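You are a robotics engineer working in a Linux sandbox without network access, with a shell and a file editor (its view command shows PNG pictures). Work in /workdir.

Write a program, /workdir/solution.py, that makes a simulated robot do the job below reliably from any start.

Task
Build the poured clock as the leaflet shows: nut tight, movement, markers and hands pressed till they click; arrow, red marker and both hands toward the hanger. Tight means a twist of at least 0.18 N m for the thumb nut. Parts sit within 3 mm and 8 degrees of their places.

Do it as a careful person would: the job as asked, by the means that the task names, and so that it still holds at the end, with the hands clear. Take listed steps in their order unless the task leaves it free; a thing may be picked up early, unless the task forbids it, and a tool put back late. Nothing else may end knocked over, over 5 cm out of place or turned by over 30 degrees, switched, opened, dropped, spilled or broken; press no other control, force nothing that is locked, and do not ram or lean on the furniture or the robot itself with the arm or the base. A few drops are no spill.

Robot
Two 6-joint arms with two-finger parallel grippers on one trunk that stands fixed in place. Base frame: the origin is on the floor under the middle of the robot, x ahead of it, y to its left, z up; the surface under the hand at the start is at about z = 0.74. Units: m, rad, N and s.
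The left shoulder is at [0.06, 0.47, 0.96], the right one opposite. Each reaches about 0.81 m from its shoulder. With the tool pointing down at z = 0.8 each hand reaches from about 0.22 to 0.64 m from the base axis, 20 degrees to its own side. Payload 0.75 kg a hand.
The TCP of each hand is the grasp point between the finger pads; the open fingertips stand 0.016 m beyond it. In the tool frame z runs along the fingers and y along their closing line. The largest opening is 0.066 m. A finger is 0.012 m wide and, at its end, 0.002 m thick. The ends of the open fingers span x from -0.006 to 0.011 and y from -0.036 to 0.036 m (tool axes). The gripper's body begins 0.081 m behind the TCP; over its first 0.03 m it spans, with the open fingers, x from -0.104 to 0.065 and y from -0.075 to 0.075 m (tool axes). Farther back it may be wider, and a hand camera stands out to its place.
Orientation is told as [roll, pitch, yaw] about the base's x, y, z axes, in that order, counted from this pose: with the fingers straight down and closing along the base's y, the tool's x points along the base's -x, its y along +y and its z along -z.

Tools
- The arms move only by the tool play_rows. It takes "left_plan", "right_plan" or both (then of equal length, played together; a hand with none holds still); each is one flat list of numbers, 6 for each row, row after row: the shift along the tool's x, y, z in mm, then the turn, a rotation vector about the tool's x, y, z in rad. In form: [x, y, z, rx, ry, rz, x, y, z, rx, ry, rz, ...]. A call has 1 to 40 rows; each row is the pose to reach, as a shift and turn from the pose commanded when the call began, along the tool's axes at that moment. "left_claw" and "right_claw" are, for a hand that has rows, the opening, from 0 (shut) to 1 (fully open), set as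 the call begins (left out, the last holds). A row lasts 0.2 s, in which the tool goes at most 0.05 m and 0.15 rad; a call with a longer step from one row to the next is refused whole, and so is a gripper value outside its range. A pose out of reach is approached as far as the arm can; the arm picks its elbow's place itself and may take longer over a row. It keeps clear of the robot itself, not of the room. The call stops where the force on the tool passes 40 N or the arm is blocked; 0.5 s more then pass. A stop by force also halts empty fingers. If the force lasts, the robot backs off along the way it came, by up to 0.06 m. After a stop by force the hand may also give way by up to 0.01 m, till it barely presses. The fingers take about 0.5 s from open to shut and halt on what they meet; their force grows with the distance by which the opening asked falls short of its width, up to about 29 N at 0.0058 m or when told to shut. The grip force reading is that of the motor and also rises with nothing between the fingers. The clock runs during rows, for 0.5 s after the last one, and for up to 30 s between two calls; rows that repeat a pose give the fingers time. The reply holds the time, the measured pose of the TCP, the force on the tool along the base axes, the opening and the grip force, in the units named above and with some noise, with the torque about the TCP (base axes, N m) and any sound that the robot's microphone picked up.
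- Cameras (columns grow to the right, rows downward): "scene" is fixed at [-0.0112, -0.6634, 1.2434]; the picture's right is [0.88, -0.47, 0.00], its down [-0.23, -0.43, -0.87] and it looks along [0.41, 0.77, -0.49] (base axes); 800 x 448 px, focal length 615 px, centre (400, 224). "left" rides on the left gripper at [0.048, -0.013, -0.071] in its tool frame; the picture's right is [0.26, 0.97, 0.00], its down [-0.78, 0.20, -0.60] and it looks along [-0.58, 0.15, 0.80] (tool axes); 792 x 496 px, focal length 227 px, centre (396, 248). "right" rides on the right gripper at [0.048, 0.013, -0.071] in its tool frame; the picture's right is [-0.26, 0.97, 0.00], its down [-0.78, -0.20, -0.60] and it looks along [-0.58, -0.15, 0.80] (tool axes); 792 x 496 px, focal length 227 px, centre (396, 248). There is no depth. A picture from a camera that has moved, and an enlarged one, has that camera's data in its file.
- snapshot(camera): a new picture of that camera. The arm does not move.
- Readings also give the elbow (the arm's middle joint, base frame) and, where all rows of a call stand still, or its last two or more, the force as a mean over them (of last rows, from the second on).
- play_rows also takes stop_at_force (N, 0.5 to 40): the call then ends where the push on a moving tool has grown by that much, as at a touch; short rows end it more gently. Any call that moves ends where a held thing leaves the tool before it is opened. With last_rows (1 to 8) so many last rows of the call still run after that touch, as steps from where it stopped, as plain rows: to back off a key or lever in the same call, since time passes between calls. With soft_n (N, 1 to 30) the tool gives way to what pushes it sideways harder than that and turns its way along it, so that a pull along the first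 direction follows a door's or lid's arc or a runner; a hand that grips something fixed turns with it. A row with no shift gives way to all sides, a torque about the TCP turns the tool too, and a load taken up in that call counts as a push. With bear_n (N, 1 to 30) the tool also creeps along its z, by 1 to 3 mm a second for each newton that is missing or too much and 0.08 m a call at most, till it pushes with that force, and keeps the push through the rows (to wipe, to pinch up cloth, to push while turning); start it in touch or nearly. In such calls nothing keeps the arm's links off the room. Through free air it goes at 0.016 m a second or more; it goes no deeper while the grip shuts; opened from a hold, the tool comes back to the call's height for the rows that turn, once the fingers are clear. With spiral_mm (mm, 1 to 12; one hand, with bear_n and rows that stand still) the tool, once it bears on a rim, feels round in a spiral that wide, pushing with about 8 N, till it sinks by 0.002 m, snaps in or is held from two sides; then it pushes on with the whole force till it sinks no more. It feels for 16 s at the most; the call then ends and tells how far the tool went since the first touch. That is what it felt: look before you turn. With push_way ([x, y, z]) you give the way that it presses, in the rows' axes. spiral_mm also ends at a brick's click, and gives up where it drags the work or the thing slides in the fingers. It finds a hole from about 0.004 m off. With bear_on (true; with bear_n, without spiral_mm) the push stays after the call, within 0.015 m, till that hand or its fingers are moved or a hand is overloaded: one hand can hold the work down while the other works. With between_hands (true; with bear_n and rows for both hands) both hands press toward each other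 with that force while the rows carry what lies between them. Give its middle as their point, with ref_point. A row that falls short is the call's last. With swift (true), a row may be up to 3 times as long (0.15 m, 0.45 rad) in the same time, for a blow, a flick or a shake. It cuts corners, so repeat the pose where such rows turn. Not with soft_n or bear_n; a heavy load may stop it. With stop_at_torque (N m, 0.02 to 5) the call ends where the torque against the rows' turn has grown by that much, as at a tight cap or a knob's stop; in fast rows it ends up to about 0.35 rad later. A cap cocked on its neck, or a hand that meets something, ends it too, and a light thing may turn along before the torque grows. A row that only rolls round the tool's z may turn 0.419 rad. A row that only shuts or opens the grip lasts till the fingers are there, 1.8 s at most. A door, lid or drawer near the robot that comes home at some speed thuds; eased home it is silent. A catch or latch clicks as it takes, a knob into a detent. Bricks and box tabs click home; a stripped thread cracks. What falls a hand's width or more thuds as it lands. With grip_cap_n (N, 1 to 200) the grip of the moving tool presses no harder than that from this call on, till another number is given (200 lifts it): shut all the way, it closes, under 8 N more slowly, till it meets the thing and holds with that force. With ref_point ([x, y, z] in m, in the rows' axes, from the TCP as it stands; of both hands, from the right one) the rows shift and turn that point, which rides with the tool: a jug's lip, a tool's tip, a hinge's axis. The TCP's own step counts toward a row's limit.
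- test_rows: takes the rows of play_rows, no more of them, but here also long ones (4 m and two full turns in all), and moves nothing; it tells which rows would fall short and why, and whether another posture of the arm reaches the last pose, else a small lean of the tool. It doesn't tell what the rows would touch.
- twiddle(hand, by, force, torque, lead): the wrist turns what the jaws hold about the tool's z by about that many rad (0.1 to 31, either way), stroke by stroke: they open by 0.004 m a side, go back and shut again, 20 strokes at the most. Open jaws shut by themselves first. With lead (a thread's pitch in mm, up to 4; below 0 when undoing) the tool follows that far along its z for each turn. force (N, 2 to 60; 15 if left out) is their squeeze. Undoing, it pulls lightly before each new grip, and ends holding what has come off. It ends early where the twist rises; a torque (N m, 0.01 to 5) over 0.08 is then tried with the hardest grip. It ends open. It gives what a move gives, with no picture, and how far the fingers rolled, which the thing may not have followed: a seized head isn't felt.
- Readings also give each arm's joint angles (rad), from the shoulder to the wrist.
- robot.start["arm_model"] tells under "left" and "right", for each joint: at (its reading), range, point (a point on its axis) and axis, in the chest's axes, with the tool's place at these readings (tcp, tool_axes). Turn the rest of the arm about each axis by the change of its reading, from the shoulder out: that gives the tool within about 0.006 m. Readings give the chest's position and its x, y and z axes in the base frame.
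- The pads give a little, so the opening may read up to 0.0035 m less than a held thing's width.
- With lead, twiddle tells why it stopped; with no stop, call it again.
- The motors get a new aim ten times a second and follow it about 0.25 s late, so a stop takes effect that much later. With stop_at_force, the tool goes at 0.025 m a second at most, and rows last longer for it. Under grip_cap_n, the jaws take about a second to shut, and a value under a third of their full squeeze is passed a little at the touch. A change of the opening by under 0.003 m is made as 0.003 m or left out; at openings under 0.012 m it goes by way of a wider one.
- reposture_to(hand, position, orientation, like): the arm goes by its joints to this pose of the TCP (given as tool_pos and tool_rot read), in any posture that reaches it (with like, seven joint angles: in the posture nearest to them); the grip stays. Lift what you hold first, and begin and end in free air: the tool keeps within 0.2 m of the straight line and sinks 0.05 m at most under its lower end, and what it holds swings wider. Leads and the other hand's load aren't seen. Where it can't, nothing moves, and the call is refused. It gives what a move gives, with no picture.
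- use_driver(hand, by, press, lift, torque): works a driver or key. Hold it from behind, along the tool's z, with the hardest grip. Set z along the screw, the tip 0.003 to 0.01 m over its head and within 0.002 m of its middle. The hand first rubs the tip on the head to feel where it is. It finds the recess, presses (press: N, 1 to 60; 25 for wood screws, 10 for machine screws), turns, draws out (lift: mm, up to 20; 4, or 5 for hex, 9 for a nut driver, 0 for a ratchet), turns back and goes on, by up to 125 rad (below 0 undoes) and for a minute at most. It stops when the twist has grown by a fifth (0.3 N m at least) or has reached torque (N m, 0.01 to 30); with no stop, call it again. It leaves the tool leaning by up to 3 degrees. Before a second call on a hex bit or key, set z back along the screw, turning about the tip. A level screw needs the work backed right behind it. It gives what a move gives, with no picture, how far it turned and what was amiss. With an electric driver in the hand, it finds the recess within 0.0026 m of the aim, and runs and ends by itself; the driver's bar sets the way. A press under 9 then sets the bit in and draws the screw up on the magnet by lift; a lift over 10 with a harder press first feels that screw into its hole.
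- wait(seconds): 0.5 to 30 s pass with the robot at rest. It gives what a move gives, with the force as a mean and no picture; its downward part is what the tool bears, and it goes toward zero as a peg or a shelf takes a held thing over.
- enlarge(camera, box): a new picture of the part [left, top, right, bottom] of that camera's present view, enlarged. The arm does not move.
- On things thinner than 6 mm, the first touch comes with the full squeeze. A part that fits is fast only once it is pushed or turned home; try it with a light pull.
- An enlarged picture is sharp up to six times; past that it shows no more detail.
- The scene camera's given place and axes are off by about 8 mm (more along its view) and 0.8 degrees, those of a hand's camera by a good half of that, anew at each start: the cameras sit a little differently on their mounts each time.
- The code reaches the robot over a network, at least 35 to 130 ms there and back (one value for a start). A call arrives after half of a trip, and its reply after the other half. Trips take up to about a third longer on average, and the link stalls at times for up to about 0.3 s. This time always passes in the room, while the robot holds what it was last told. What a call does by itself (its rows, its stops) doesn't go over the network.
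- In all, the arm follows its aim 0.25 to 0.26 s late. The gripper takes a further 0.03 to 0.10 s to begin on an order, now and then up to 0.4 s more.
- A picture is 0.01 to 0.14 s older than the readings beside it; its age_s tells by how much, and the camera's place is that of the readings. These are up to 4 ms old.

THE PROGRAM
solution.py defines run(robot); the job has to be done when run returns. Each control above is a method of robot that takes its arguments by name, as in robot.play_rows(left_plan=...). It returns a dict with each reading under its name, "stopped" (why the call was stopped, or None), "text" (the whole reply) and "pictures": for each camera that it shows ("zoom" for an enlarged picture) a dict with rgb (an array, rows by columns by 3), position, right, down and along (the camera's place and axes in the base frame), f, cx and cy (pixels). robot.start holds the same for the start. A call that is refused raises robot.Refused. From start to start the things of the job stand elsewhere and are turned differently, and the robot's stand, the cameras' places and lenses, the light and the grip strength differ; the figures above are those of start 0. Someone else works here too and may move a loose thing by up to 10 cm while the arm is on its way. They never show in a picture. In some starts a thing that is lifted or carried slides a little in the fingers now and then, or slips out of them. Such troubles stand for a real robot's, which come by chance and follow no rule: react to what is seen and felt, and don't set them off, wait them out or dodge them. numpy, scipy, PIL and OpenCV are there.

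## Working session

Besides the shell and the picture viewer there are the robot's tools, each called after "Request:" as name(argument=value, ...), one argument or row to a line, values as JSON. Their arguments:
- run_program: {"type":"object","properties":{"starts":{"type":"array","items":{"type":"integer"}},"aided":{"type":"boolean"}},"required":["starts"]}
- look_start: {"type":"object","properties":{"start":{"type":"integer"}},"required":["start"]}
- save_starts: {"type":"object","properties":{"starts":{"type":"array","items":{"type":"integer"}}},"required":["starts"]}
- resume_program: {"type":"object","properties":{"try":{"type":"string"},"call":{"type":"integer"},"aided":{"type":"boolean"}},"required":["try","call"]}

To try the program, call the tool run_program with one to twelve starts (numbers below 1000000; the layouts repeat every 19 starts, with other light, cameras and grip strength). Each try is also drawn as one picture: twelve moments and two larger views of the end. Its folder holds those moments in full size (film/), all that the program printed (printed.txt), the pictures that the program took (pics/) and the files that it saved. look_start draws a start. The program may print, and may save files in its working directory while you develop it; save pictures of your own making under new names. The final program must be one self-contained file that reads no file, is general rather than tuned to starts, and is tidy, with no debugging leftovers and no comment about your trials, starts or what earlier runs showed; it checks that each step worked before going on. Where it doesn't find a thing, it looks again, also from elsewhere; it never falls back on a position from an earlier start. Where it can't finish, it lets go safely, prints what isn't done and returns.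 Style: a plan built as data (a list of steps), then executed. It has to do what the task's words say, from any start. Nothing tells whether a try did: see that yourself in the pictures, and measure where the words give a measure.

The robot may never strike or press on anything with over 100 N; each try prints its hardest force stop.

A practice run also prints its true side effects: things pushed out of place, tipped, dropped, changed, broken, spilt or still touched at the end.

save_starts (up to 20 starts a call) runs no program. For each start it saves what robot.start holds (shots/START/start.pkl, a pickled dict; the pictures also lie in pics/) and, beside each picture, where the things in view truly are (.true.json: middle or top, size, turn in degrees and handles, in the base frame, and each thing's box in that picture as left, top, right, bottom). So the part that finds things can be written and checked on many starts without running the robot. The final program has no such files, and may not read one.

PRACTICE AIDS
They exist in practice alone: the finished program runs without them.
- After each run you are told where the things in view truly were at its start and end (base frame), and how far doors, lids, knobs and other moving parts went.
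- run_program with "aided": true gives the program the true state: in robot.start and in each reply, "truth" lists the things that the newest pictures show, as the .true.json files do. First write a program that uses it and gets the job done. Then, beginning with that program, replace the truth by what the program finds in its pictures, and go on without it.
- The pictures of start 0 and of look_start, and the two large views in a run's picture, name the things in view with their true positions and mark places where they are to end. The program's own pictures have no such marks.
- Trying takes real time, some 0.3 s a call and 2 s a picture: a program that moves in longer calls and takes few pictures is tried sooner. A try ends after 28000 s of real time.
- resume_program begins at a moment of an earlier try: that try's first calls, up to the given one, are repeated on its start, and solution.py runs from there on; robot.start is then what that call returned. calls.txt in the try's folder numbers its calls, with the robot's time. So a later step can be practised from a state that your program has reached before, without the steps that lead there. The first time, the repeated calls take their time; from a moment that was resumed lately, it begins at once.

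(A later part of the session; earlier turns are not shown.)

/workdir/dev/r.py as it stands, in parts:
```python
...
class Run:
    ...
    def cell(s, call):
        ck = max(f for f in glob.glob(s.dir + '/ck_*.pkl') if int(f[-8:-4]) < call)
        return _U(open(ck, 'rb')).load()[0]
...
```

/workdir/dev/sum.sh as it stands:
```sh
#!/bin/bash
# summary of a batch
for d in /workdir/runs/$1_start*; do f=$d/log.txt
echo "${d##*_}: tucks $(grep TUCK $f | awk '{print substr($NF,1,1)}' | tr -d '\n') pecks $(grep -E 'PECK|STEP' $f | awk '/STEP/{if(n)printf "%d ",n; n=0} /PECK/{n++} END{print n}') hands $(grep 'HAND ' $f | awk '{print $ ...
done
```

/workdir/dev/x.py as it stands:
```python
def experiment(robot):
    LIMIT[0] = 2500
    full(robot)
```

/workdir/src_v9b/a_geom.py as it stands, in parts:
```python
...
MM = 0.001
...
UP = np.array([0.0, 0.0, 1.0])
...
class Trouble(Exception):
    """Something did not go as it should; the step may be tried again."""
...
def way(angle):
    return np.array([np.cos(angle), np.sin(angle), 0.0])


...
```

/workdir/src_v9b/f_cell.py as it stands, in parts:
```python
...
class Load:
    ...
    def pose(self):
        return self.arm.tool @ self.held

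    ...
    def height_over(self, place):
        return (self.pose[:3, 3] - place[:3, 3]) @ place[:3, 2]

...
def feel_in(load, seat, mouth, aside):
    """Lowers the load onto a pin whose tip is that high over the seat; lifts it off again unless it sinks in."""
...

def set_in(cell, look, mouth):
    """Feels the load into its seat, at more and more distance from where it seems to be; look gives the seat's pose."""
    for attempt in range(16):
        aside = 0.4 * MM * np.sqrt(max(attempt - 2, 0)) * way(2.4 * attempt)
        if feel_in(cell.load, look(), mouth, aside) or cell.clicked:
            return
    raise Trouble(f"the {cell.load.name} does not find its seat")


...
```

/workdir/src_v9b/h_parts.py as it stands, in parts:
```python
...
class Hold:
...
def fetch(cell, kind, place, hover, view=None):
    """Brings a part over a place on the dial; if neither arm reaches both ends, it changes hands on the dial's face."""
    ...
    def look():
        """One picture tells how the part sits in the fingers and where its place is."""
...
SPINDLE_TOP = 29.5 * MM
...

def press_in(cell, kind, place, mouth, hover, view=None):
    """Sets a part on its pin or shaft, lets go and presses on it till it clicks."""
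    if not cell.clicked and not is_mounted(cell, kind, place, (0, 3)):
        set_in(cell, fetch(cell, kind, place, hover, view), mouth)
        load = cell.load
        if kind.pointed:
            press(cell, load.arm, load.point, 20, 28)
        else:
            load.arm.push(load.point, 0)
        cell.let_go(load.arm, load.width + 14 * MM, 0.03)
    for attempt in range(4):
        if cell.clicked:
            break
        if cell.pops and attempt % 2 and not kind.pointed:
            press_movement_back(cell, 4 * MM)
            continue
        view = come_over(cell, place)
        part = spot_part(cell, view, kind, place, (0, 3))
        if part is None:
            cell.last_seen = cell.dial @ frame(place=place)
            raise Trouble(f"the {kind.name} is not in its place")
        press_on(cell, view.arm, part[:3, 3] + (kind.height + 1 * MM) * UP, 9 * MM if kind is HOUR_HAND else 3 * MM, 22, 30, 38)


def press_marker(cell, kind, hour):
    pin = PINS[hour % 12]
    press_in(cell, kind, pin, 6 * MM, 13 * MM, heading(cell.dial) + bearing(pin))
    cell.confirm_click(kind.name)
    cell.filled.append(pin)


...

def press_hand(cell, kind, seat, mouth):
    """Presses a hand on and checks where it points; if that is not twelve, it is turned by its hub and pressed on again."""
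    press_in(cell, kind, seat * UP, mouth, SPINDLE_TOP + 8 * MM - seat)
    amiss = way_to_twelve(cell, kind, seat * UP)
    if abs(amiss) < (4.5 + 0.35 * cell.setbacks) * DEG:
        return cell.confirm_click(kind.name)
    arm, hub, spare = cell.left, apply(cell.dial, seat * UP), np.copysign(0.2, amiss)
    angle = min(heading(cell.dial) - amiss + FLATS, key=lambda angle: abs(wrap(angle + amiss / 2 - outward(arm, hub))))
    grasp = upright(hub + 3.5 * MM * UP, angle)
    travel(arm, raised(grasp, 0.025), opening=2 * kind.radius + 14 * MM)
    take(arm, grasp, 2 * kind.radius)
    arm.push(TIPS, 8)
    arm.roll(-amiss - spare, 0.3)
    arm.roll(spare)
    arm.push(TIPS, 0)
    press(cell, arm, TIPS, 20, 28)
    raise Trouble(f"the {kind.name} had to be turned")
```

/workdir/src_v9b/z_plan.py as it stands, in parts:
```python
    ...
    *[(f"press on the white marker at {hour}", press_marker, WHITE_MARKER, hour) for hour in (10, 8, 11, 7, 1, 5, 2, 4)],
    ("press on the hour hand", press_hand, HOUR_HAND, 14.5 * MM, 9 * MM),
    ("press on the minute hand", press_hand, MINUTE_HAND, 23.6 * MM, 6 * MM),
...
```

View /workdir/runs/059_start103/film.png

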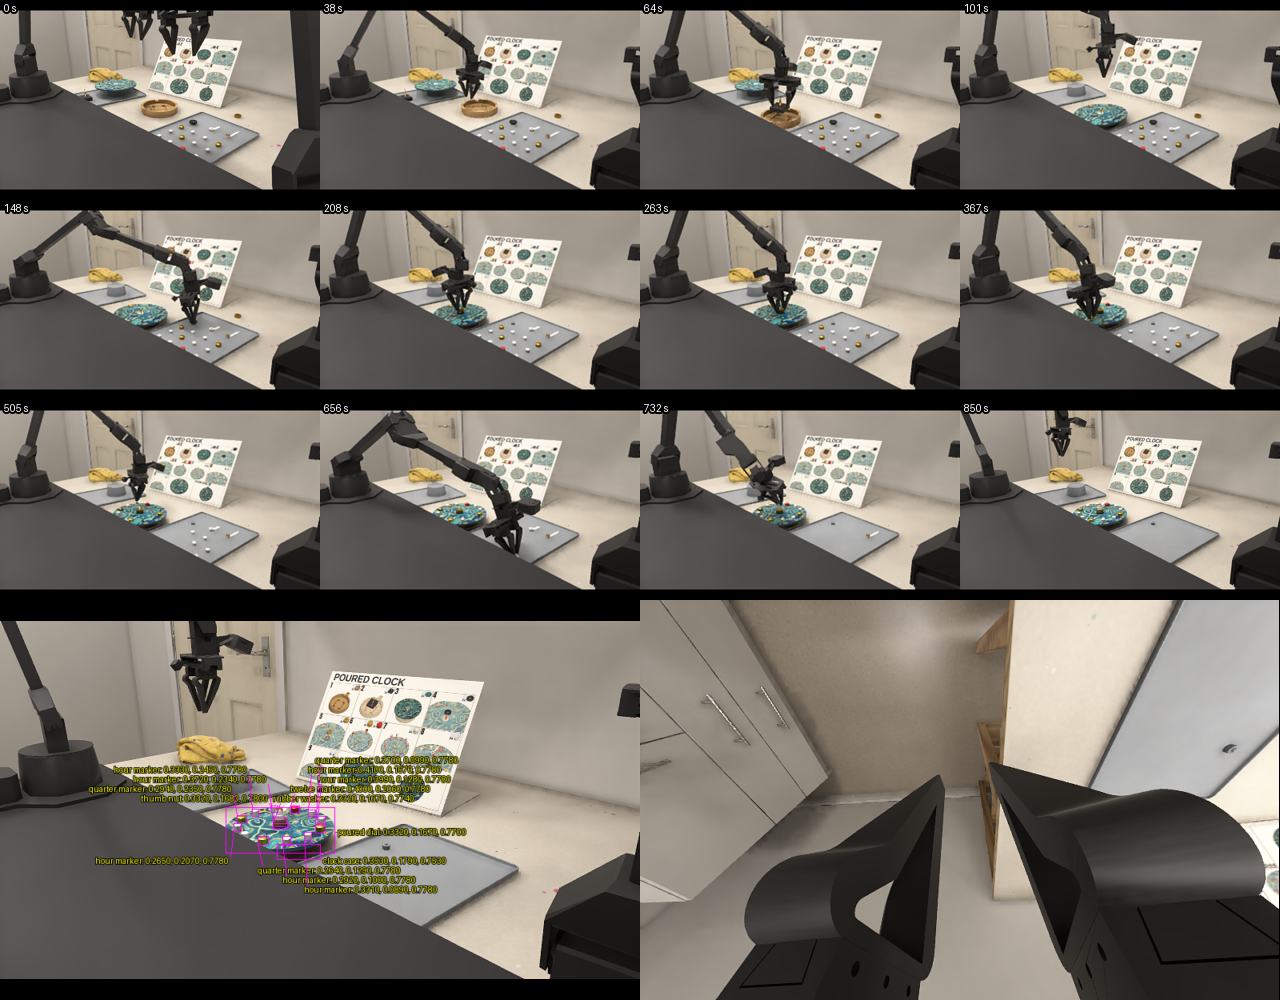

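```bash
cd /workdir && sed -n 285,300p src/e_arm.py; awk '/STEP 21/{p=1} /STEP 22/{p=0} p' runs/059_start90/log.txt | grep -E 'lined|lower|hold|push' | cut -c1-130 | head -30
```

```text
                raise Trouble("the fingers meet something on their way down")

    def line_up(self, goal, point, height, aside):
        """Hovers about that high, where lowering the shoulder alone brings a point of the tool to its place at the goal."""
        for attempt in range(9):
            miss, arc = self.miss(goal, point), self.rates_at(self.joints, point)[:3, 1]
            clear = 0.6 * height < -miss[2] < height + 5 * MM
            true = length(miss[:3] - arc * miss[2] / arc[2]) < aside * (1 + attempt / 12)
            if clear and true and abs(miss[5]) < 0.7 * DEG and length(miss[3:]) < 2.5 * DEG:
                return
            step = self.correction(goal, point)
            step[1] += height / arc[2]
            step[1] *= not (clear and abs(step[1]) < 0.007)
            self.follow([self.joints + step])

    def lower(self, goal, point, beyond):
[589 829s]    hold right pitch 20 first 22 last 63 cost 1.0
[602 844s]       lined    [ 0.4  1.4 15.2] tilt 1.4 h-0.1 F[-4.6, -8.4, 6.3] w15.7
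[603 845s]       lower 4  [ 1.   2.2 15.4] tilt 1.5 h-0.1 F[-4.2, -8.7, 12.0] w15.7
[604 846s]       lower -6 [ 0.9  2.3 15.4] tilt 1.4 h-0.1 F[-5.6, -12.5, 4.8] w15.7
[611 852s]       lined    [ 1.   1.9 16. ] tilt 1.4 h-0.0 F[3.1, 8.2, -1.3] w15.7
[612 853s]       lower 4  [ 0.6  1.2 14.6] tilt 1.2 h-0.1 F[-2.6, -3.8, 8.9] w15.7
[613 854s]       push 8   [-1.4 -1.6  9.1] tilt 1.0 h-0.2 F[1.4, 0.3, 5.7] w15.7
[614 855s]       lower -6 [-1.3  0.2 17.6] tilt 0.6 h-0.3 F[5.8, 11.7, -3.5] w15.7
[616 856s]       lined    [ 0.8  1.8 16.1] tilt 1.0 h-0.3 F[-3.9, -7.3, 6.4] w15.7
[617 857s]       lower 4  [ 1.   2.2 16. ] tilt 1.0 h-0.3 F[-4.6, -9.8, 12.0] w15.7
[618 858s]       lower -6 [ 1.   2.3 16.1] tilt 1.0 h-0.3 F[-5.0, -11.9, 5.8] w15.7
[619 858s]       lined    [ 0.9  2.  15.4] tilt 1.0 h-0.4 F[-5.0, -11.9, 5.8] w15.7
[620 860s]       lower 4  [ 1.9  3.5 14.9] tilt 1.0 h-0.3 F[-5.7, -13.4, 10.0] w15.7
[621 861s]       lower -6 [ 1.8  3.8 15.4] tilt 1.0 h-0.4 F[2.9, 5.7, -0.7] w15.7
[625 864s]       lined    [-0.4  1.6 15.8] tilt 1.2 h-0.0 F[-0.7, -0.7, -0.8] w15.7
[626 865s]       lower 4  [ 0.6  1.1 14.9] tilt 1.6 h-0.0 F[-5.0, -10.2, 11.2] w15.7
[627 866s]       push 8   [-0.7 -1.3  8.6] tilt 2.0 h-0.0 F[3.5, 5.8, 6.8] w15.7
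[628 867s]       lower -6 [-0.1 -0.  16.1] tilt 1.7 h-0.2 F[3.4, 6.4, -3.6] w15.7
[633 871s]       lined    [ 0.8  0.9 14.7] tilt 0.6 h0.1 F[4.2, 11.6, -1.1] w15.7
[634 872s]       lower 4  [ 0.9  1.1 14.6] tilt 0.7 h0.1 F[-2.9, -5.9, 11.9] w15.7
[635 873s]       push 8   [-2.2 -4.3  1.9] tilt 1.6 h0.2 F[-2.0, -3.6, 4.5] w15.7
[636 875s]       push 20  [-1.8 -3.8  1.7] tilt 1.5 h0.1 F[2.8, 7.1, 0.5] w15.7
[637 877s]       push 28  [-1.7 -4.6  0.5] tilt 2.0 h-0.1 F[-3.8, -8.1, -2.2] w15.7
```

```bash
cd /workdir && python3 - <<'EOF'
import re
def sub(f, a, b):
    s = open(f).read(); assert s.count(a) == 1, (f, a, s.count(a)); open(f, 'w').write(s.replace(a, b))
sub('src/f_cell.py', '''def set_in(cell, look, mouth):
    """Feels the load into its seat, at more and more distance from where it seems to be; look gives the seat's pose."""
    for attempt in range(16):
        aside = 0.4 * MM * np.sqrt(max(attempt - 2, 0)) * way(2.4 * attempt)
        if feel_in(cell.load, look(), mouth, aside) or cell.clicked:
            return
    raise Trouble(f"the {cell.load.name} does not find its seat")
''', '''def set_in(cell, look, mouths):
    """Feels the load down over each step of its pin, ever farther from where it seems to be; look gives the seat's pose."""
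    load = cell.load
    for attempt in range(16):
        seat, aside = look(), 0.4 * MM * np.sqrt(max(attempt - 2, 0)) * way(2.4 * attempt)
        if all(load.height_over(seat) < mouth - 2 * MM or feel_in(load, seat, mouth, aside) for mouth in mouths) or cell.clicked:
            return
    raise Trouble(f"the {load.name} does not find its seat")
''')
sub('src/h_parts.py', 'def press_in(cell, kind, place, mouth, hover, view=None):', 'def press_in(cell, kind, place, mouths, hover, view=None):')
sub('src/h_parts.py', 'set_in(cell, fetch(cell, kind, place, hover, view), mouth)', 'set_in(cell, fetch(cell, kind, place, hover, view), mouths)')
sub('src/h_parts.py', 'press_in(cell, kind, pin, 6 * MM, 13 * MM,', 'press_in(cell, kind, pin, [6 * MM], 13 * MM,')
sub('src/h_parts.py', 'def press_hand(cell, kind, seat, mouth):', 'def press_hand(cell, kind, seat, *mouths):')
sub('src/h_parts.py', 'press_in(cell, kind, seat * UP, mouth, SPINDLE_TOP', 'press_in(cell, kind, seat * UP, mouths, SPINDLE_TOP')
sub('src/z_plan.py', 'HOUR_HAND, 14.5 * MM, 9 * MM)', 'HOUR_HAND, 14.5 * MM, 15 * MM, 9 * MM)')
EOF
grep -n 'set_in\|feel_in\|press_in' dev/harness.py; ./build.sh dev/x.py
```

```text
108:_feel = feel_in
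109:def feel_in(load, seat, *a):
231:_set_in = set_in
232:def set_in(cell, look, mouth):
233:    if not LEAN or cell.setbacks or 'marker' not in cell.load.name: return _set_in(cell, look, mouth)
2562 solution.py
```

Request:
run_program(
  starts=[99,100,101,102,104,105,106,107,108,109,110,122],
)

```text
start 99: the program ran to its end; ended at 808 s after 617 calls; force stops 0; side effects: none; picture: runs/060_start99/film.png
truly, at the start (base frame, m): clock case middle [0.438, 0.118, 0.753], turned -166.0 degrees; poured dial middle [0.455, 0.415, 0.792], turned -98.0 degrees; rubber washer middle [0.437, -0.069, 0.754], turned 93.0 degrees; clock movement middle [0.298, 0.437, 0.771], turned -98.0 degrees; thumb nut middle [0.577, -0.1, 0.744], turned 131.0 degrees; twelve marker middle [0.287, -0.177, 0.75], turned 93.0 degrees; hour marker middle [0.34, -0.227, 0.75], turned 93.0 degrees; hour marker middle [0.282, -0.073, 0.75], turned 93.0 degrees; quarter marker middle [0.335, -0.123, 0.75], turned 93.0 degrees; hour marker middle [0.387, -0.172, 0.75], turned 93.0 degrees; hour marker middle [0.29, -0.229, 0.75], turned 93.0 degrees; quarter marker middle [0.382, -0.068, 0.75], turned 93.0 degrees; hour marker middle [0.285, -0.125, 0.75], turned 93.0 degrees; hour marker middle [0.337, -0.175, 0.75], turned 93.0 degrees; quarter marker middle [0.39, -0.224, 0.75], turned 93.0 degrees; hour marker middle [0.332, -0.071, 0.75], turned 93.0 degrees
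truly, at the end (base frame, m): clock case middle [0.363, 0.085, 0.753], turned -66.0 degrees; poured dial middle [0.342, 0.075, 0.77], turned -65.0 degrees; rubber washer middle [0.341, 0.076, 0.774], turned 80.0 degrees; clock movement middle [0.337, 0.073, 0.775], turned -66.0 degrees; thumb nut middle [0.342, 0.075, 0.78], turned 104.0 degrees; twelve marker middle [0.413, 0.108, 0.778], turned 50.0 degrees; hour marker middle [0.406, 0.03, 0.778], turned 153.0 degrees; hour marker middle [0.279, 0.121, 0.778], turned 52.0 degrees; quarter marker middle [0.271, 0.043, 0.778], turned 127.0 degrees; hour marker middle [0.297, 0.012, 0.778], turned 62.0 degrees; hour marker middle [0.335, -0.002, 0.778], turned 97.0 degrees; quarter marker middle [0.31, 0.146, 0.778], turned 174.0 degrees; hour marker middle [0.264, 0.083, 0.778], turned 91.0 degrees; hour marker middle [0.42, 0.068, 0.778], turned 52.0 degrees; quarter marker middle [0.374, 0.004, 0.778], turned 94.0 degrees; hour marker middle [0.349, 0.153, 0.778], turned 154.0 degrees
[616] The clock is built.
[617] end; sim 808 real 1434 s

start 100: the program ran to its end; ended at 799 s after 603 calls; force stops 0; side effects: none; picture: runs/060_start100/film.png
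truly, at the start (base frame, m): clock case middle [0.384, 0.145, 0.753], turned -54.0 degrees; poured dial middle [0.44, 0.418, 0.792], turned -94.0 degrees; rubber washer middle [0.447, -0.09, 0.754], turned 90.0 degrees; clock movement middle [0.282, 0.427, 0.771], turned -94.0 degrees; thumb nut middle [0.636, -0.156, 0.744], turned -94.0 degrees; twelve marker middle [0.292, -0.191, 0.75], turned 90.0 degrees; hour marker middle [0.342, -0.243, 0.75], turned 90.0 degrees; hour marker middle [0.292, -0.087, 0.75], turned 90.0 degrees; quarter marker middle [0.342, -0.139, 0.75], turned 90.0 degrees; hour marker middle [0.392, -0.191, 0.75], turned 90.0 degrees; hour marker middle [0.292, -0.243, 0.75], turned 90.0 degrees; quarter marker middle [0.392, -0.087, 0.75], turned 90.0 degrees; hour marker middle [0.292, -0.139, 0.75], turned 90.0 degrees; hour marker middle [0.342, -0.191, 0.75], turned 90.0 degrees; quarter marker middle [0.392, -0.243, 0.75], turned 90.0 degrees; hour marker middle [0.342, -0.087, 0.75], turned 90.0 degrees
truly, at the end (base frame, m): clock case middle [0.34, 0.077, 0.753], turned -72.0 degrees; poured dial middle [0.319, 0.07, 0.77], turned -71.0 degrees; rubber washer middle [0.318, 0.07, 0.774], turned 85.0 degrees; clock movement middle [0.313, 0.068, 0.775], turned -72.0 degrees; thumb nut middle [0.318, 0.07, 0.78], turned -79.0 degrees; twelve marker middle [0.392, 0.095, 0.778], turned 53.0 degrees; hour marker middle [0.377, 0.018, 0.778], turned 152.0 degrees; hour marker middle [0.26, 0.121, 0.778], turned 57.0 degrees; quarter marker middle [0.245, 0.045, 0.778], turned 122.0 degrees; hour marker middle [0.267, 0.011, 0.778], turned 70.0 degrees; hour marker middle [0.303, -0.007, 0.778], turned 92.0 degrees; quarter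 marker middle [0.294, 0.143, 0.778], turned 71.0 degrees; hour marker middle [0.37, 0.128, 0.778], turned 143.0 degrees; hour marker middle [0.395, 0.054, 0.778], turned 50.0 degrees; quarter marker middle [0.344, -0.004, 0.778], turned 91.0 degrees; hour marker middle [0.334, 0.146, 0.778], turned 152.0 degrees
[49] press the movement into the case: the movement is no longer where it was
[220] tighten the thumb nut: the nut slides out of the fingers
[602] The clock is built.
[603] end; sim 799 real 1416 s

start 101: the program ran to its end; ended at 700 s after 549 calls; force stops 0; side effects: none; picture: runs/060_start101/film.png
truly, at the start (base frame, m): clock case middle [0.435, 0.031, 0.753], turned 53.0 degrees; poured dial middle [0.481, 0.302, 0.792], turned -86.0 degrees; rubber washer middle [0.488, -0.214, 0.754], turned 92.0 degrees; clock movement middle [0.323, 0.292, 0.771], turned -86.0 degrees; thumb nut middle [0.726, -0.256, 0.744], turned -140.0 degrees; twelve marker middle [0.337, -0.321, 0.75], turned 92.0 degrees; hour marker middle [0.389, -0.371, 0.75], turned 92.0 degrees; hour marker middle [0.333, -0.217, 0.75], turned 92.0 degrees; quarter marker middle [0.385, -0.267, 0.75], turned 92.0 degrees; hour marker middle [0.437, -0.317, 0.75], turned 92.0 degrees; hour marker middle [0.339, -0.373, 0.75], turned 92.0 degrees; quarter marker middle [0.433, -0.213, 0.75], turned 92.0 degrees; hour marker middle [0.335, -0.269, 0.75], turned 92.0 degrees; hour marker middle [0.387, -0.319, 0.75], turned 92.0 degrees; quarter marker middle [0.439, -0.369, 0.75], turned 92.0 degrees; hour marker middle [0.383, -0.215, 0.75], turned 92.0 degrees
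truly, at the end (base frame, m): clock case middle [0.361, -0.003, 0.753], turned -57.0 degrees; poured dial middle [0.342, -0.016, 0.769], turned -56.0 degrees; rubber washer middle [0.341, -0.015, 0.774], turned 93.0 degrees; clock movement middle [0.338, -0.018, 0.775], turned -56.0 degrees; thumb nut middle [0.342, -0.016, 0.78], turned -164.0 degrees; twelve marker middle [0.407, 0.027, 0.778], turned 41.0 degrees; hour marker middle [0.348, -0.094, 0.778], turned 88.0 degrees; hour marker middle [0.336, 0.061, 0.778], turned 53.0 degrees; quarter marker middle [0.277, -0.06, 0.778], turned 62.0 degrees; hour marker middle [0.308, -0.087, 0.778], turned 93.0 degrees; hour marker middle [0.412, -0.05, 0.778], turned 92.0 degrees; quarter marker middle [0.298, 0.048, 0.778], turned 101.0 degrees; hour marker middle [0.376, 0.054, 0.778], turned 51.0 degrees; hour marker middle [0.42, -0.011, 0.778], turned 72.0 degrees; quarter marker middle [0.386, -0.081, 0.778], turned 97.0 degrees; hour marker middle [0.272, 0.018, 0.778], turned 90.0 degrees
[548] The clock is built.
[549] end; sim 700 real 1285 s

start 102: the program ran to its end; ended at 717 s after 550 calls; force stops 0; side effects: none; picture: runs/060_start102/film.png
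truly, at the start (base frame, m): clock case middle [0.4, 0.126, 0.753], turned -54.0 degrees; poured dial middle [0.457, 0.434, 0.792], turned -76.0 degrees; rubber washer middle [0.447, -0.09, 0.754], turned 90.0 degrees; clock movement middle [0.303, 0.397, 0.771], turned -76.0 degrees; thumb nut middle [0.572, -0.064, 0.744], turned -118.0 degrees; twelve marker middle [0.292, -0.191, 0.75], turned 90.0 degrees; hour marker middle [0.342, -0.243, 0.75], turned 90.0 degrees; hour marker middle [0.292, -0.087, 0.75], turned 90.0 degrees; quarter marker middle [0.342, -0.139, 0.75], turned 90.0 degrees; hour marker middle [0.392, -0.191, 0.75], turned 90.0 degrees; hour marker middle [0.292, -0.243, 0.75], turned 90.0 degrees; quarter marker middle [0.392, -0.087, 0.75], turned 90.0 degrees; hour marker middle [0.292, -0.139, 0.75], turned 90.0 degrees; hour marker middle [0.342, -0.191, 0.75], turned 90.0 degrees; quarter marker middle [0.392, -0.243, 0.75], turned 90.0 degrees; hour marker middle [0.342, -0.087, 0.75], turned 90.0 degrees
truly, at the end (base frame, m): clock case middle [0.333, 0.071, 0.753], turned -68.0 degrees; poured dial middle [0.311, 0.062, 0.77], turned -68.0 degrees; rubber washer middle [0.312, 0.062, 0.774], turned 88.0 degrees; clock movement middle [0.307, 0.06, 0.775], turned -68.0 degrees; thumb nut middle [0.311, 0.062, 0.78], turned -168.0 degrees; twelve marker middle [0.383, 0.092, 0.778], turned 52.0 degrees; hour marker middle [0.301, -0.015, 0.778], turned 91.0 degrees; hour marker middle [0.321, 0.139, 0.778], turned 139.0 degrees; quarter marker middle [0.239, 0.032, 0.778], turned 121.0 degrees; hour marker middle [0.264, 0.0, 0.778], turned 71.0 degrees; hour marker middle [0.373, 0.014, 0.778], turned 152.0 degrees; quarter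 marker middle [0.281, 0.134, 0.778], turned 70.0 degrees; hour marker middle [0.359, 0.124, 0.778], turned 150.0 degrees; hour marker middle [0.388, 0.052, 0.778], turned 52.0 degrees; quarter marker middle [0.341, -0.01, 0.778], turned 90.0 degrees; hour marker middle [0.234, 0.072, 0.778], turned 109.0 degrees
[549] The clock is built.
[550] end; sim 717 real 1309 s

start 104: the program ran to its end; ended at 732 s after 562 calls; force stops 0; side effects: none; picture: runs/060_start104/film.png
truly, at the start (base frame, m): clock case middle [0.413, 0.138, 0.753], turned -113.0 degrees; poured dial middle [0.464, 0.422, 0.792], turned -83.0 degrees; rubber washer middle [0.447, -0.09, 0.754], turned 90.0 degrees; clock movement middle [0.307, 0.403, 0.771], turned -83.0 degrees; thumb nut middle [0.671, -0.161, 0.744], turned 158.0 degrees; twelve marker middle [0.292, -0.191, 0.75], turned 90.0 degrees; hour marker middle [0.342, -0.243, 0.75], turned 90.0 degrees; hour marker middle [0.292, -0.087, 0.75], turned 90.0 degrees; quarter marker middle [0.342, -0.139, 0.75], turned 90.0 degrees; hour marker middle [0.392, -0.191, 0.75], turned 90.0 degrees; hour marker middle [0.292, -0.243, 0.75], turned 90.0 degrees; quarter marker middle [0.392, -0.087, 0.75], turned 90.0 degrees; hour marker middle [0.292, -0.139, 0.75], turned 90.0 degrees; hour marker middle [0.342, -0.191, 0.75], turned 90.0 degrees; quarter marker middle [0.392, -0.243, 0.75], turned 90.0 degrees; hour marker middle [0.342, -0.087, 0.75], turned 90.0 degrees
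truly, at the end (base frame, m): clock case middle [0.346, 0.071, 0.753], turned -65.0 degrees; poured dial middle [0.325, 0.061, 0.77], turned -65.0 degrees; rubber washer middle [0.325, 0.061, 0.774], turned 83.0 degrees; clock movement middle [0.32, 0.059, 0.775], turned -65.0 degrees; thumb nut middle [0.325, 0.061, 0.78], turned 178.0 degrees; twelve marker middle [0.395, 0.094, 0.778], turned 50.0 degrees; hour marker middle [0.388, 0.016, 0.778], turned 45.0 degrees; hour marker middle [0.261, 0.106, 0.778], turned 78.0 degrees; quarter marker middle [0.254, 0.028, 0.778], turned 122.0 degrees; hour marker middle [0.28, -0.003, 0.778], turned 70.0 degrees; hour marker middle [0.318, -0.017, 0.778], turned 94.0 degrees; quarter marker middle [0.292, 0.132, 0.778], turned 71.0 degrees; hour marker middle [0.37, 0.125, 0.778], turned 148.0 degrees; hour marker middle [0.402, 0.054, 0.778], turned 49.0 degrees; quarter marker middle [0.357, -0.01, 0.778], turned 92.0 degrees; hour marker middle [0.332, 0.139, 0.778], turned 154.0 degrees
[561] The clock is built.
[562] end; sim 732 real 1300 s

start 105: the program ran to its end; ended at 401 s after 231 calls; force stops 0; side effects: none; picture: runs/060_start105/film.png
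truly, at the start (base frame, m): clock case middle [0.494, 0.025, 0.753], turned 16.0 degrees; poured dial middle [0.514, 0.312, 0.792], turned -85.0 degrees; rubber washer middle [0.497, -0.19, 0.754], turned 90.0 degrees; clock movement middle [0.356, 0.299, 0.771], turned -85.0 degrees; thumb nut middle [0.72, -0.243, 0.744], turned -125.0 degrees; twelve marker middle [0.342, -0.291, 0.75], turned 90.0 degrees; hour marker middle [0.392, -0.343, 0.75], turned 90.0 degrees; hour marker middle [0.342, -0.187, 0.75], turned 90.0 degrees; quarter marker middle [0.392, -0.239, 0.75], turned 90.0 degrees; hour marker middle [0.442, -0.291, 0.75], turned 90.0 degrees; hour marker middle [0.342, -0.343, 0.75], turned 90.0 degrees; quarter marker middle [0.442, -0.187, 0.75], turned 90.0 degrees; hour marker middle [0.342, -0.239, 0.75], turned 90.0 degrees; hour marker middle [0.392, -0.291, 0.75], turned 90.0 degrees; quarter marker middle [0.442, -0.343, 0.75], turned 90.0 degrees; hour marker middle [0.392, -0.187, 0.75], turned 90.0 degrees
truly, at the end (base frame, m): clock case middle [0.345, -0.019, 0.753], turned -63.0 degrees; poured dial middle [0.323, -0.029, 0.77], turned -63.0 degrees; rubber washer middle [0.324, -0.03, 0.774], turned 87.0 degrees; clock movement middle [0.32, -0.032, 0.775], turned -63.0 degrees; thumb nut middle [0.736, -0.232, 0.744], turned -123.0 degrees; twelve marker middle [0.341, -0.292, 0.75], turned 90.0 degrees; hour marker middle [0.391, -0.344, 0.75], turned 90.0 degrees; hour marker middle [0.341, -0.188, 0.75], turned 90.0 degrees; quarter marker middle [0.391, -0.24, 0.75], turned 90.0 degrees; hour marker middle [0.441, -0.292, 0.75], turned 90.0 degrees; hour marker middle [0.341, -0.344, 0.75], turned 90.0 degrees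; quarter marker middle [0.441, -0.188, 0.75], turned 90.0 degrees; hour marker middle [0.341, -0.24, 0.75], turned 90.0 degrees; hour marker middle [0.391, -0.292, 0.75], turned 90.0 degrees; quarter marker middle [0.441, -0.344, 0.75], turned 90.0 degrees; hour marker middle [0.391, -0.188, 0.75], turned 90.0 degrees
[128] slip on the thumb nut: the thumb nut is no longer where it was
[150] slip on the thumb nut: the thumb nut is out of reach
[160] slip on the thumb nut: the thumb nut is out of reach
[170] slip on the thumb nut: the thumb nut is out of reach
[180] slip on the thumb nut: the thumb nut is out of reach
[190] slip on the thumb nut: the thumb nut is out of reach
[200] slip on the thumb nut: the thumb nut is out of reach
[210] slip on the thumb nut: the thumb nut is out of reach
[220] slip on the thumb nut: the thumb nut is out of reach
[230] slip on the thumb nut: the thumb nut is out of reach
[230] Not done: slip on the thumb nut; tighten the thumb nut; press on the red marker; press on the brass marker at 9; press on the bras
[231] end; sim 401 real 600 s

start 106: the program ran to its end; ended at 761 s after 572 calls; force stops 0; side effects: none; picture: runs/060_start106/film.png
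truly, at the start (base frame, m): clock case middle [0.466, 0.063, 0.753], turned 82.0 degrees; poured dial middle [0.459, 0.442, 0.792], turned -81.0 degrees; rubber washer middle [0.452, -0.127, 0.754], turned 85.0 degrees; clock movement middle [0.303, 0.417, 0.771], turned -81.0 degrees; thumb nut middle [0.6, -0.14, 0.744], turned -91.0 degrees; twelve marker middle [0.288, -0.213, 0.75], turned 85.0 degrees; hour marker middle [0.333, -0.269, 0.75], turned 85.0 degrees; hour marker middle [0.298, -0.109, 0.75], turned 85.0 degrees; quarter marker middle [0.343, -0.166, 0.75], turned 85.0 degrees; hour marker middle [0.388, -0.222, 0.75], turned 85.0 degrees; hour marker middle [0.283, -0.265, 0.75], turned 85.0 degrees; quarter marker middle [0.397, -0.119, 0.75], turned 85.0 degrees; hour marker middle [0.293, -0.161, 0.75], turned 85.0 degrees; hour marker middle [0.338, -0.218, 0.75], turned 85.0 degrees; quarter marker middle [0.383, -0.274, 0.75], turned 85.0 degrees; hour marker middle [0.347, -0.114, 0.75], turned 85.0 degrees
truly, at the end (base frame, m): clock case middle [0.349, 0.048, 0.753], turned -67.0 degrees; poured dial middle [0.328, 0.038, 0.77], turned -66.0 degrees; rubber washer middle [0.328, 0.039, 0.774], turned 83.0 degrees; clock movement middle [0.323, 0.036, 0.775], turned -66.0 degrees; thumb nut middle [0.328, 0.038, 0.78], turned -103.0 degrees; twelve marker middle [0.399, 0.07, 0.778], turned 34.0 degrees; hour marker middle [0.32, -0.039, 0.778], turned 84.0 degrees; hour marker middle [0.336, 0.116, 0.778], turned 146.0 degrees; quarter marker middle [0.257, 0.006, 0.778], turned 114.0 degrees; hour marker middle [0.282, -0.025, 0.778], turned 66.0 degrees; hour marker middle [0.391, -0.008, 0.778], turned 155.0 degrees;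 quarter marker middle [0.296, 0.109, 0.778], turned 62.0 degrees; hour marker middle [0.374, 0.101, 0.778], turned 35.0 degrees; hour marker middle [0.406, 0.03, 0.778], turned 44.0 degrees; quarter marker middle [0.36, -0.033, 0.778], turned 84.0 degrees; hour marker middle [0.265, 0.084, 0.778], turned 93.0 degrees
[78] lay the dial on the case: stopped in row 2 (left hand): the held thing left the tool; the commanded pose is now the measured one
[571] The clock is built.
[572] end; sim 761 real 1301 s

start 107: the program ran to its end; ended at 742 s after 569 calls; force stops 0; side effects: none; picture: runs/060_start107/film.png
truly, at the start (base frame, m): clock case middle [0.343, 0.195, 0.753], turned 71.0 degrees; poured dial middle [0.447, 0.474, 0.792], turned -100.0 degrees; rubber washer middle [0.439, -0.027, 0.754], turned 96.0 degrees; clock movement middle [0.291, 0.5, 0.771], turned -100.0 degrees; thumb nut middle [0.531, -0.196, 0.748], turned -109.0 degrees; twelve marker middle [0.296, -0.145, 0.75], turned 96.0 degrees; hour marker middle [0.351, -0.191, 0.75], turned 96.0 degrees; hour marker middle [0.284, -0.041, 0.75], turned 96.0 degrees; quarter marker middle [0.34, -0.087, 0.75], turned 96.0 degrees; hour marker middle [0.395, -0.134, 0.75], turned 96.0 degrees; hour marker middle [0.302, -0.196, 0.75], turned 96.0 degrees; quarter marker middle [0.384, -0.03, 0.75], turned 96.0 degrees; hour marker middle [0.29, -0.093, 0.75], turned 96.0 degrees; hour marker middle [0.345, -0.139, 0.75], turned 96.0 degrees; quarter marker middle [0.401, -0.185, 0.75], turned 96.0 degrees; hour marker middle [0.334, -0.036, 0.75], turned 96.0 degrees
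truly, at the end (base frame, m): clock case middle [0.35, 0.125, 0.753], turned -62.0 degrees; poured dial middle [0.328, 0.114, 0.77], turned -62.0 degrees; rubber washer middle [0.328, 0.114, 0.774], turned 63.0 degrees; clock movement middle [0.324, 0.111, 0.775], turned -62.0 degrees; thumb nut middle [0.329, 0.114, 0.78], turned -110.0 degrees; twelve marker middle [0.397, 0.15, 0.778], turned 168.0 degrees; hour marker middle [0.394, 0.072, 0.778], turned 44.0 degrees; hour marker middle [0.262, 0.156, 0.778], turned 66.0 degrees; quarter marker middle [0.259, 0.078, 0.778], turned 67.0 degrees; hour marker middle [0.286, 0.048, 0.778], turned 77.0 degrees; hour marker middle [0.325, 0.036, 0.778], turned 76.0 degrees; quarter marker middle [0.292, 0.183, 0.778], turned 176.0 degrees; hour marker middle [0.25, 0.117, 0.778], turned 54.0 degrees; hour marker middle [0.406, 0.11, 0.778], turned 143.0 degrees; quarter marker middle [0.364, 0.045, 0.778], turned 102.0 degrees; hour marker middle [0.331, 0.192, 0.778], turned 158.0 degrees
[49] press the movement into the case: the movement is no longer where it was
[287] press on the brass marker at 3: the brass marker is no longer where it was
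[568] The clock is built.
[569] end; sim 742 real 1305 s

start 108: the program ran to its end; ended at 836 s after 630 calls; force stops 0; side effects: none; picture: runs/060_start108/film.png
truly, at the start (base frame, m): clock case middle [0.377, -0.021, 0.753], turned -107.0 degrees; poured dial middle [0.467, 0.319, 0.792], turned -84.0 degrees; rubber washer middle [0.436, -0.195, 0.754], turned 92.0 degrees; clock movement middle [0.309, 0.304, 0.771], turned -84.0 degrees; thumb nut middle [0.567, -0.21, 0.744], turned 38.0 degrees; twelve marker middle [0.286, -0.303, 0.75], turned 92.0 degrees; hour marker middle [0.338, -0.353, 0.75], turned 92.0 degrees; hour marker middle [0.281, -0.199, 0.75], turned 92.0 degrees; quarter marker middle [0.333, -0.249, 0.75], turned 92.0 degrees; hour marker middle [0.386, -0.298, 0.75], turned 92.0 degrees; hour marker middle [0.288, -0.355, 0.75], turned 92.0 degrees; quarter marker middle [0.381, -0.195, 0.75], turned 92.0 degrees; hour marker middle [0.283, -0.251, 0.75], turned 92.0 degrees; hour marker middle [0.336, -0.301, 0.75], turned 92.0 degrees; quarter marker middle [0.388, -0.35, 0.75], turned 92.0 degrees; hour marker middle [0.331, -0.197, 0.75], turned 92.0 degrees
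truly, at the end (base frame, m): clock case middle [0.354, -0.01, 0.753], turned -61.0 degrees; poured dial middle [0.333, -0.021, 0.77], turned -62.0 degrees; rubber washer middle [0.333, -0.022, 0.774], turned 88.0 degrees; clock movement middle [0.329, -0.024, 0.775], turned -61.0 degrees; thumb nut middle [0.334, -0.021, 0.78], turned 32.0 degrees; twelve marker middle [0.402, 0.016, 0.778], turned 42.0 degrees; hour marker middle [0.4, -0.062, 0.778], turned 92.0 degrees; hour marker middle [0.267, 0.02, 0.778], turned 91.0 degrees; quarter marker middle [0.265, -0.058, 0.778], turned 103.0 degrees; hour marker middle [0.293, -0.088, 0.778], turned 93.0 degrees; hour marker middle [0.331, -0.099, 0.778], turned 92.0 degrees; quarter marker middle [0.296, 0.047, 0.778], turned 93.0 degrees; hour marker middle [0.256, -0.019, 0.778], turned 93.0 degrees; hour marker middle [0.411, -0.023, 0.778], turned 45.0 degrees; quarter marker middle [0.371, -0.09, 0.778], turned 93.0 degrees; hour marker middle [0.336, 0.057, 0.778], turned 52.0 degrees
[412] press on the white marker at 11: the white marker is no longer where it was
[629] The clock is built.
[630] end; sim 836 real 1446 s

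start 109: the program ran to its end; ended at 933 s after 636 calls; force stops 0; side effects: none; picture: runs/060_start109/film.png
truly, at the start (base frame, m): clock case middle [0.437, 0.128, 0.753], turned -14.0 degrees; poured dial middle [0.507, 0.392, 0.792], turned -101.0 degrees; rubber washer middle [0.499, -0.067, 0.754], turned 88.0 degrees; clock movement middle [0.352, 0.421, 0.771], turned -101.0 degrees; thumb nut middle [0.583, -0.077, 0.748], turned -41.0 degrees; twelve marker middle [0.341, -0.162, 0.75], turned 88.0 degrees; hour marker middle [0.389, -0.216, 0.75], turned 88.0 degrees; hour marker middle [0.344, -0.058, 0.75], turned 88.0 degrees; quarter marker middle [0.392, -0.112, 0.75], turned 88.0 degrees; hour marker middle [0.441, -0.166, 0.75], turned 88.0 degrees; hour marker middle [0.339, -0.214, 0.75], turned 88.0 degrees; quarter marker middle [0.444, -0.062, 0.75], turned 88.0 degrees; hour marker middle [0.342, -0.11, 0.75], turned 88.0 degrees; hour marker middle [0.391, -0.164, 0.75], turned 88.0 degrees; quarter marker middle [0.439, -0.218, 0.75], turned 88.0 degrees; hour marker middle [0.394, -0.06, 0.75], turned 88.0 degrees
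truly, at the end (base frame, m): clock case middle [0.352, 0.101, 0.753], turned -59.0 degrees; poured dial middle [0.331, 0.089, 0.77], turned -60.0 degrees; rubber washer middle [0.331, 0.089, 0.774], turned 113.0 degrees; clock movement middle [0.327, 0.086, 0.775], turned -59.0 degrees; thumb nut middle [0.332, 0.089, 0.78], turned -45.0 degrees; twelve marker middle [0.399, 0.128, 0.778], turned 108.0 degrees; hour marker middle [0.331, 0.011, 0.778], turned 88.0 degrees; hour marker middle [0.331, 0.167, 0.778], turned 151.0 degrees; quarter marker middle [0.263, 0.05, 0.778], turned 121.0 degrees; hour marker middle [0.292, 0.021, 0.778], turned 78.0 degrees; hour marker middle [0.398, 0.05, 0.778], turned 41.0 degrees; quarter marker middle [0.292, 0.157, 0.778], turned 80.0 degrees; hour marker middle [0.37, 0.156, 0.778], turned 153.0 degrees; hour marker middle [0.409, 0.088, 0.778], turned 58.0 degrees; quarter marker middle [0.37, 0.021, 0.778], turned 87.0 degrees; hour marker middle [0.264, 0.128, 0.778], turned 88.0 degrees
[222] press on the red marker: the red marker is not in its place
[245] press on the red marker: the red marker is not in its place
[257] press on the red marker: the red marker is no longer where it was
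[635] The clock is built.
[636] end; sim 933 real 1690 s

start 110: the program ran to its end; ended at 781 s after 587 calls; force stops 0; side effects: none; picture: runs/060_start110/film.png
truly, at the start (base frame, m): clock case middle [0.399, 0.116, 0.753], turned 25.0 degrees; poured dial middle [0.459, 0.39, 0.792], turned -86.0 degrees; rubber washer middle [0.449, -0.083, 0.754], turned 91.0 degrees; clock movement middle [0.301, 0.379, 0.771], turned -86.0 degrees; thumb nut middle [0.505, -0.111, 0.748], turned -165.0 degrees; twelve marker middle [0.297, -0.188, 0.75], turned 91.0 degrees; hour marker middle [0.348, -0.238, 0.75], turned 91.0 degrees; hour marker middle [0.294, -0.084, 0.75], turned 91.0 degrees; quarter marker middle [0.345, -0.134, 0.75], turned 91.0 degrees; hour marker middle [0.397, -0.185, 0.75], turned 91.0 degrees; hour marker middle [0.298, -0.24, 0.75], turned 91.0 degrees; quarter marker middle [0.394, -0.081, 0.75], turned 91.0 degrees; hour marker middle [0.295, -0.136, 0.75], turned 91.0 degrees; hour marker middle [0.347, -0.186, 0.75], turned 91.0 degrees; quarter marker middle [0.398, -0.237, 0.75], turned 91.0 degrees; hour marker middle [0.344, -0.082, 0.75], turned 91.0 degrees
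truly, at the end (base frame, m): clock case middle [0.344, 0.074, 0.753], turned -61.0 degrees; poured dial middle [0.323, 0.062, 0.77], turned -61.0 degrees; rubber washer middle [0.323, 0.063, 0.774], turned 93.0 degrees; clock movement middle [0.319, 0.06, 0.775], turned -61.0 degrees; thumb nut middle [0.324, 0.063, 0.78], turned 179.0 degrees; twelve marker middle [0.391, 0.1, 0.778], turned 53.0 degrees; hour marker middle [0.39, 0.022, 0.778], turned 153.0 degrees; hour marker middle [0.256, 0.103, 0.778], turned 71.0 degrees; quarter marker middle [0.255, 0.025, 0.778], turned 88.0 degrees; hour marker middle [0.283, -0.004, 0.778], turned 78.0 degrees; hour marker middle [0.321, -0.016, 0.778], turned 91.0 degrees; quarter marker middle [0.285, 0.131, 0.778], turned 73.0 degrees; hour marker middle [0.363, 0.129, 0.778], turned 158.0 degrees; hour marker middle [0.401, 0.061, 0.778], turned 49.0 degrees; quarter marker middle [0.361, -0.006, 0.778], turned 93.0 degrees; hour marker middle [0.325, 0.14, 0.778], turned 153.0 degrees
[586] The clock is built.
[587] end; sim 781 real 1369 s

start 122: the program ran to its end; ended at 1362 s after 855 calls; force stops 0; side effects: none; picture: runs/060_start122/film.png
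truly, at the start (base frame, m): clock case middle [0.464, 0.209, 0.753], turned -33.0 degrees; poured dial middle [0.442, 0.489, 0.792], turned -99.0 degrees; rubber washer middle [0.444, 0.005, 0.754], turned 87.0 degrees; clock movement middle [0.285, 0.514, 0.771], turned -99.0 degrees; thumb nut middle [0.625, -0.067, 0.744], turned -152.0 degrees; twelve marker middle [0.284, -0.088, 0.75], turned 87.0 degrees; hour marker middle [0.331, -0.142, 0.75], turned 87.0 degrees; hour marker middle [0.289, 0.016, 0.75], turned 87.0 degrees; quarter marker middle [0.336, -0.039, 0.75], turned 87.0 degrees; hour marker middle [0.383, -0.093, 0.75], turned 87.0 degrees; hour marker middle [0.281, -0.14, 0.75], turned 87.0 degrees; quarter marker middle [0.389, 0.011, 0.75], turned 87.0 degrees; hour marker middle [0.286, -0.036, 0.75], turned 87.0 degrees; hour marker middle [0.334, -0.091, 0.75], turned 87.0 degrees; quarter marker middle [0.381, -0.145, 0.75], turned 87.0 degrees; hour marker middle [0.339, 0.013, 0.75], turned 87.0 degrees
truly, at the end (base frame, m): clock case middle [0.348, 0.183, 0.753], turned -68.0 degrees; poured dial middle [0.326, 0.174, 0.77], turned -67.0 degrees; rubber washer middle [0.326, 0.175, 0.774], turned 103.0 degrees; clock movement middle [0.322, 0.172, 0.775], turned -68.0 degrees; thumb nut middle [0.326, 0.174, 0.78], turned -159.0 degrees; twelve marker middle [0.398, 0.203, 0.778], turned 106.0 degrees; hour marker middle [0.279, 0.112, 0.778], turned 52.0 degrees; hour marker middle [0.264, 0.221, 0.778], turned 152.0 degrees; quarter marker middle [0.254, 0.144, 0.778], turned 78.0 degrees; hour marker middle [0.403, 0.163, 0.778], turned 166.0 degrees; hour marker middle [0.388, 0.126, 0.778], turned 158.0 degrees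; quarter marker middle [0.296, 0.246, 0.778], turned 145.0 degrees; hour marker middle [0.316, 0.096, 0.778], turned 14.0 degrees; quarter marker middle [0.356, 0.101, 0.778], turned 122.0 degrees; hour marker middle [0.249, 0.184, 0.778], turned 52.0 degrees; hour hand middle [0.344, 0.183, 0.791], turned -64.0 degrees
[423] press on the white marker at 1: the fingers missed what they were to take
[592] press on the minute hand: the minute hand is not in its place
[622] press on the minute hand: no minute hand is to be found
[652] press on the minute hand: no minute hand is to be found
[680] press on the minute hand: no minute hand is to be found
[709] press on the minute hand: no minute hand is to be found
[740] press on the minute hand: no minute hand is to be found
[770] press on the minute hand: no minute hand is to be found
[798] press on the minute hand: no minute hand is to be found
[826] press on the minute hand: no minute hand is to be found
[854] press on the minute hand: no minute hand is to be found
[854] Not done: press on the minute hand
[855] end; sim 1362 real 2728 s
```

```bash
cd /workdir; dev/sum.sh 060; awk '/STEP 7/{p=1} p' runs/060_start105/log.txt | cut -c1-200 | head -24
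```

```text
start100: tucks FT pecks 1 1 1 1 2 1 1 2 1 1 2 1 4 1 hands 0.0(4.5) 0.0(5.8)  pops 0 nip F f0.13 0.05 0.0;T f0.15 0.37 0.64;
start101: tucks FFT pecks 1 1 1 2 1 1 1 1 2 1 1 1 2 2 hands -1.0(4.5) -1.0(5.7)  pops 2 nip T f0.14 0.44 0.43;
start102: tucks T pecks 1 1 1 1 1 1 1 1 1 1 1 1 2 1 hands 2.0(4.5) 1.0(5.9)  pops 0 nip T f0.08 0.01 0.5;
start104: tucks T pecks 1 1 1 1 1 1 1 2 1 1 1 1 2 1 hands 1.0(4.5) 1.0(5.8)  pops 0 nip T f0.14 0.46 0.46;
start105: tucks FFT pecks 0 hands  pops 0 nip 
start106: tucks T pecks 1 1 1 1 1 2 1 1 2 1 1 2 2 1 hands 0.0(4.5) 0.0(5.8)  pops 0 nip T f0.11 0.39 0.45;
start107: tucks T pecks 1 1 1 1 1 1 1 1 1 1 1 1 2 1 hands 1.0(4.5) 0.0(5.8)  pops 0 nip T f0.09 0.38 0.39;
start108: tucks FFT pecks 2 1 2 1 1 1 1 2 1 1 4 1 2 1 hands 0.0(4.5) -0.0(5.8)  pops 0 nip T f0.13 0.43 0.44;
start109: tucks T pecks 1 1 1 1 1 2 2 1 1 1 2 1 1 1 hands 1.0(4.5) 0.0(5.8)  pops 0 nip T f0.14 0.44 0.45;
start110: tucks T pecks 1 1 1 1 3 1 1 1 1 1 2 1 2 2 hands 0.0(4.5) -1.0(5.8)  pops 0 nip T f0.08 -0.11 0.53;
start122: tucks T pecks 1 1 1 1 3 1 1 1 1 1 1 1 2 1 hands -4.0(4.5)  pops 0 nip T f0.09 0.38 0.41;
start99: tucks T pecks 2 1 2 2 1 1 1 1 1 1 3 3 2 1 hands 0.0(4.5) 0.0(5.7)  pops 0 nip T f0.09 0.14 0.43;
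[122 175s] ==== STEP 7 slip on the thumb nut
[124 179s]    survey [ 0.53   -0.2317  0.744 ] wh(398,-335,745) wh(399,-181,745) br(399,-232,743) wh(348,-335,745) wh(349,-180,745) wh(398,-284,745) wh(349,-232,745) re(349,-283,743) br(447,-337,741) 
[126 183s]    hold right pitch 36 first 20 last 20 cost 4.2
[128 186s] >>>> slip on the thumb nut: the thumb nut is no longer where it was
[130 188s]    recovered
[133 195s]     dial [332.7 -21.1 771.2] h27.6 t0.3 | [ 0.3 -0.8 -1.1] mm [ 0.1 -0.3  1.3] deg n458
[136 202s]     dial [332.5 -20.8 771.8] h26.3 t0.0 | [-0.2  0.4  0.7] mm [-0.1  0.3 -1.3] deg n285
[136 202s]    spot thumb nut None q0.25 
[138 205s]    survey [ 0.7208 -0.24    0.744 ] wh(398,-335,745) wh(399,-181,745) br(399,-232,743) wh(348,-335,745) wh(349,-180,745) wh(398,-284,745) wh(349,-232,745) re(349,-283,743) br(447,-337,741) 
[142 212s]    NEAR thumb nut [ 725.3 -237.7  737.9] h7.8 t1.2 lean 40 q0.78 
[146 219s]    PUSHED OVER thumb nut [ 725.3 -237.7  737.9] h7.8 t1.2
[148 221s]    survey [ 0.7353 -0.2292  0.744 ] wh(398,-335,745) wh(399,-181,745) br(399,-232,743) wh(348,-335,745) wh(349,-180,745) wh(398,-284,745) wh(349,-232,745) re(349,-283,743) br(447,-337,741) 
[150 225s]    hold left pitch 0 first -110 last -60 cost inf
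[150 225s]    hold right pitch 0 first -110 last 60 cost inf
[150 225s]    hold right pitch 0 first 70 last 60 cost 0.1
[150 225s] >>>> slip on the thumb nut: the thumb nut is out of reach
[150 225s]    recovered
[153 232s]     dial [332.7 -20.8 771.3] h27.6 t0.3 | [ 0.1 -0.  -0.5] mm [ 0.2 -0.3  1.3] deg n463
[156 239s]     dial [332.3 -20.9 772. ] h26.3 t0.1 | [-0.4 -0.1  0.7] mm [-0.1  0.3 -1.3] deg n294
[156 239s]    spot thumb nut None q0.21 
[158 243s]    survey [ 0.7353 -0.2292  0.744 ] wh(398,-335,745) wh(399,-181,745) br(399,-232,743) wh(348,-335,745) wh(349,-180,745) wh(398,-284,745) wh(349,-232,745) re(349,-283,743) br(447,-337,741) 
[160 247s]    hold left pitch 0 first -110 last -60 cost inf
[160 247s]    hold right pitch 0 first -110 last 60 cost inf
[160 247s]    hold right pitch 0 first 70 last 60 cost 0.1
```

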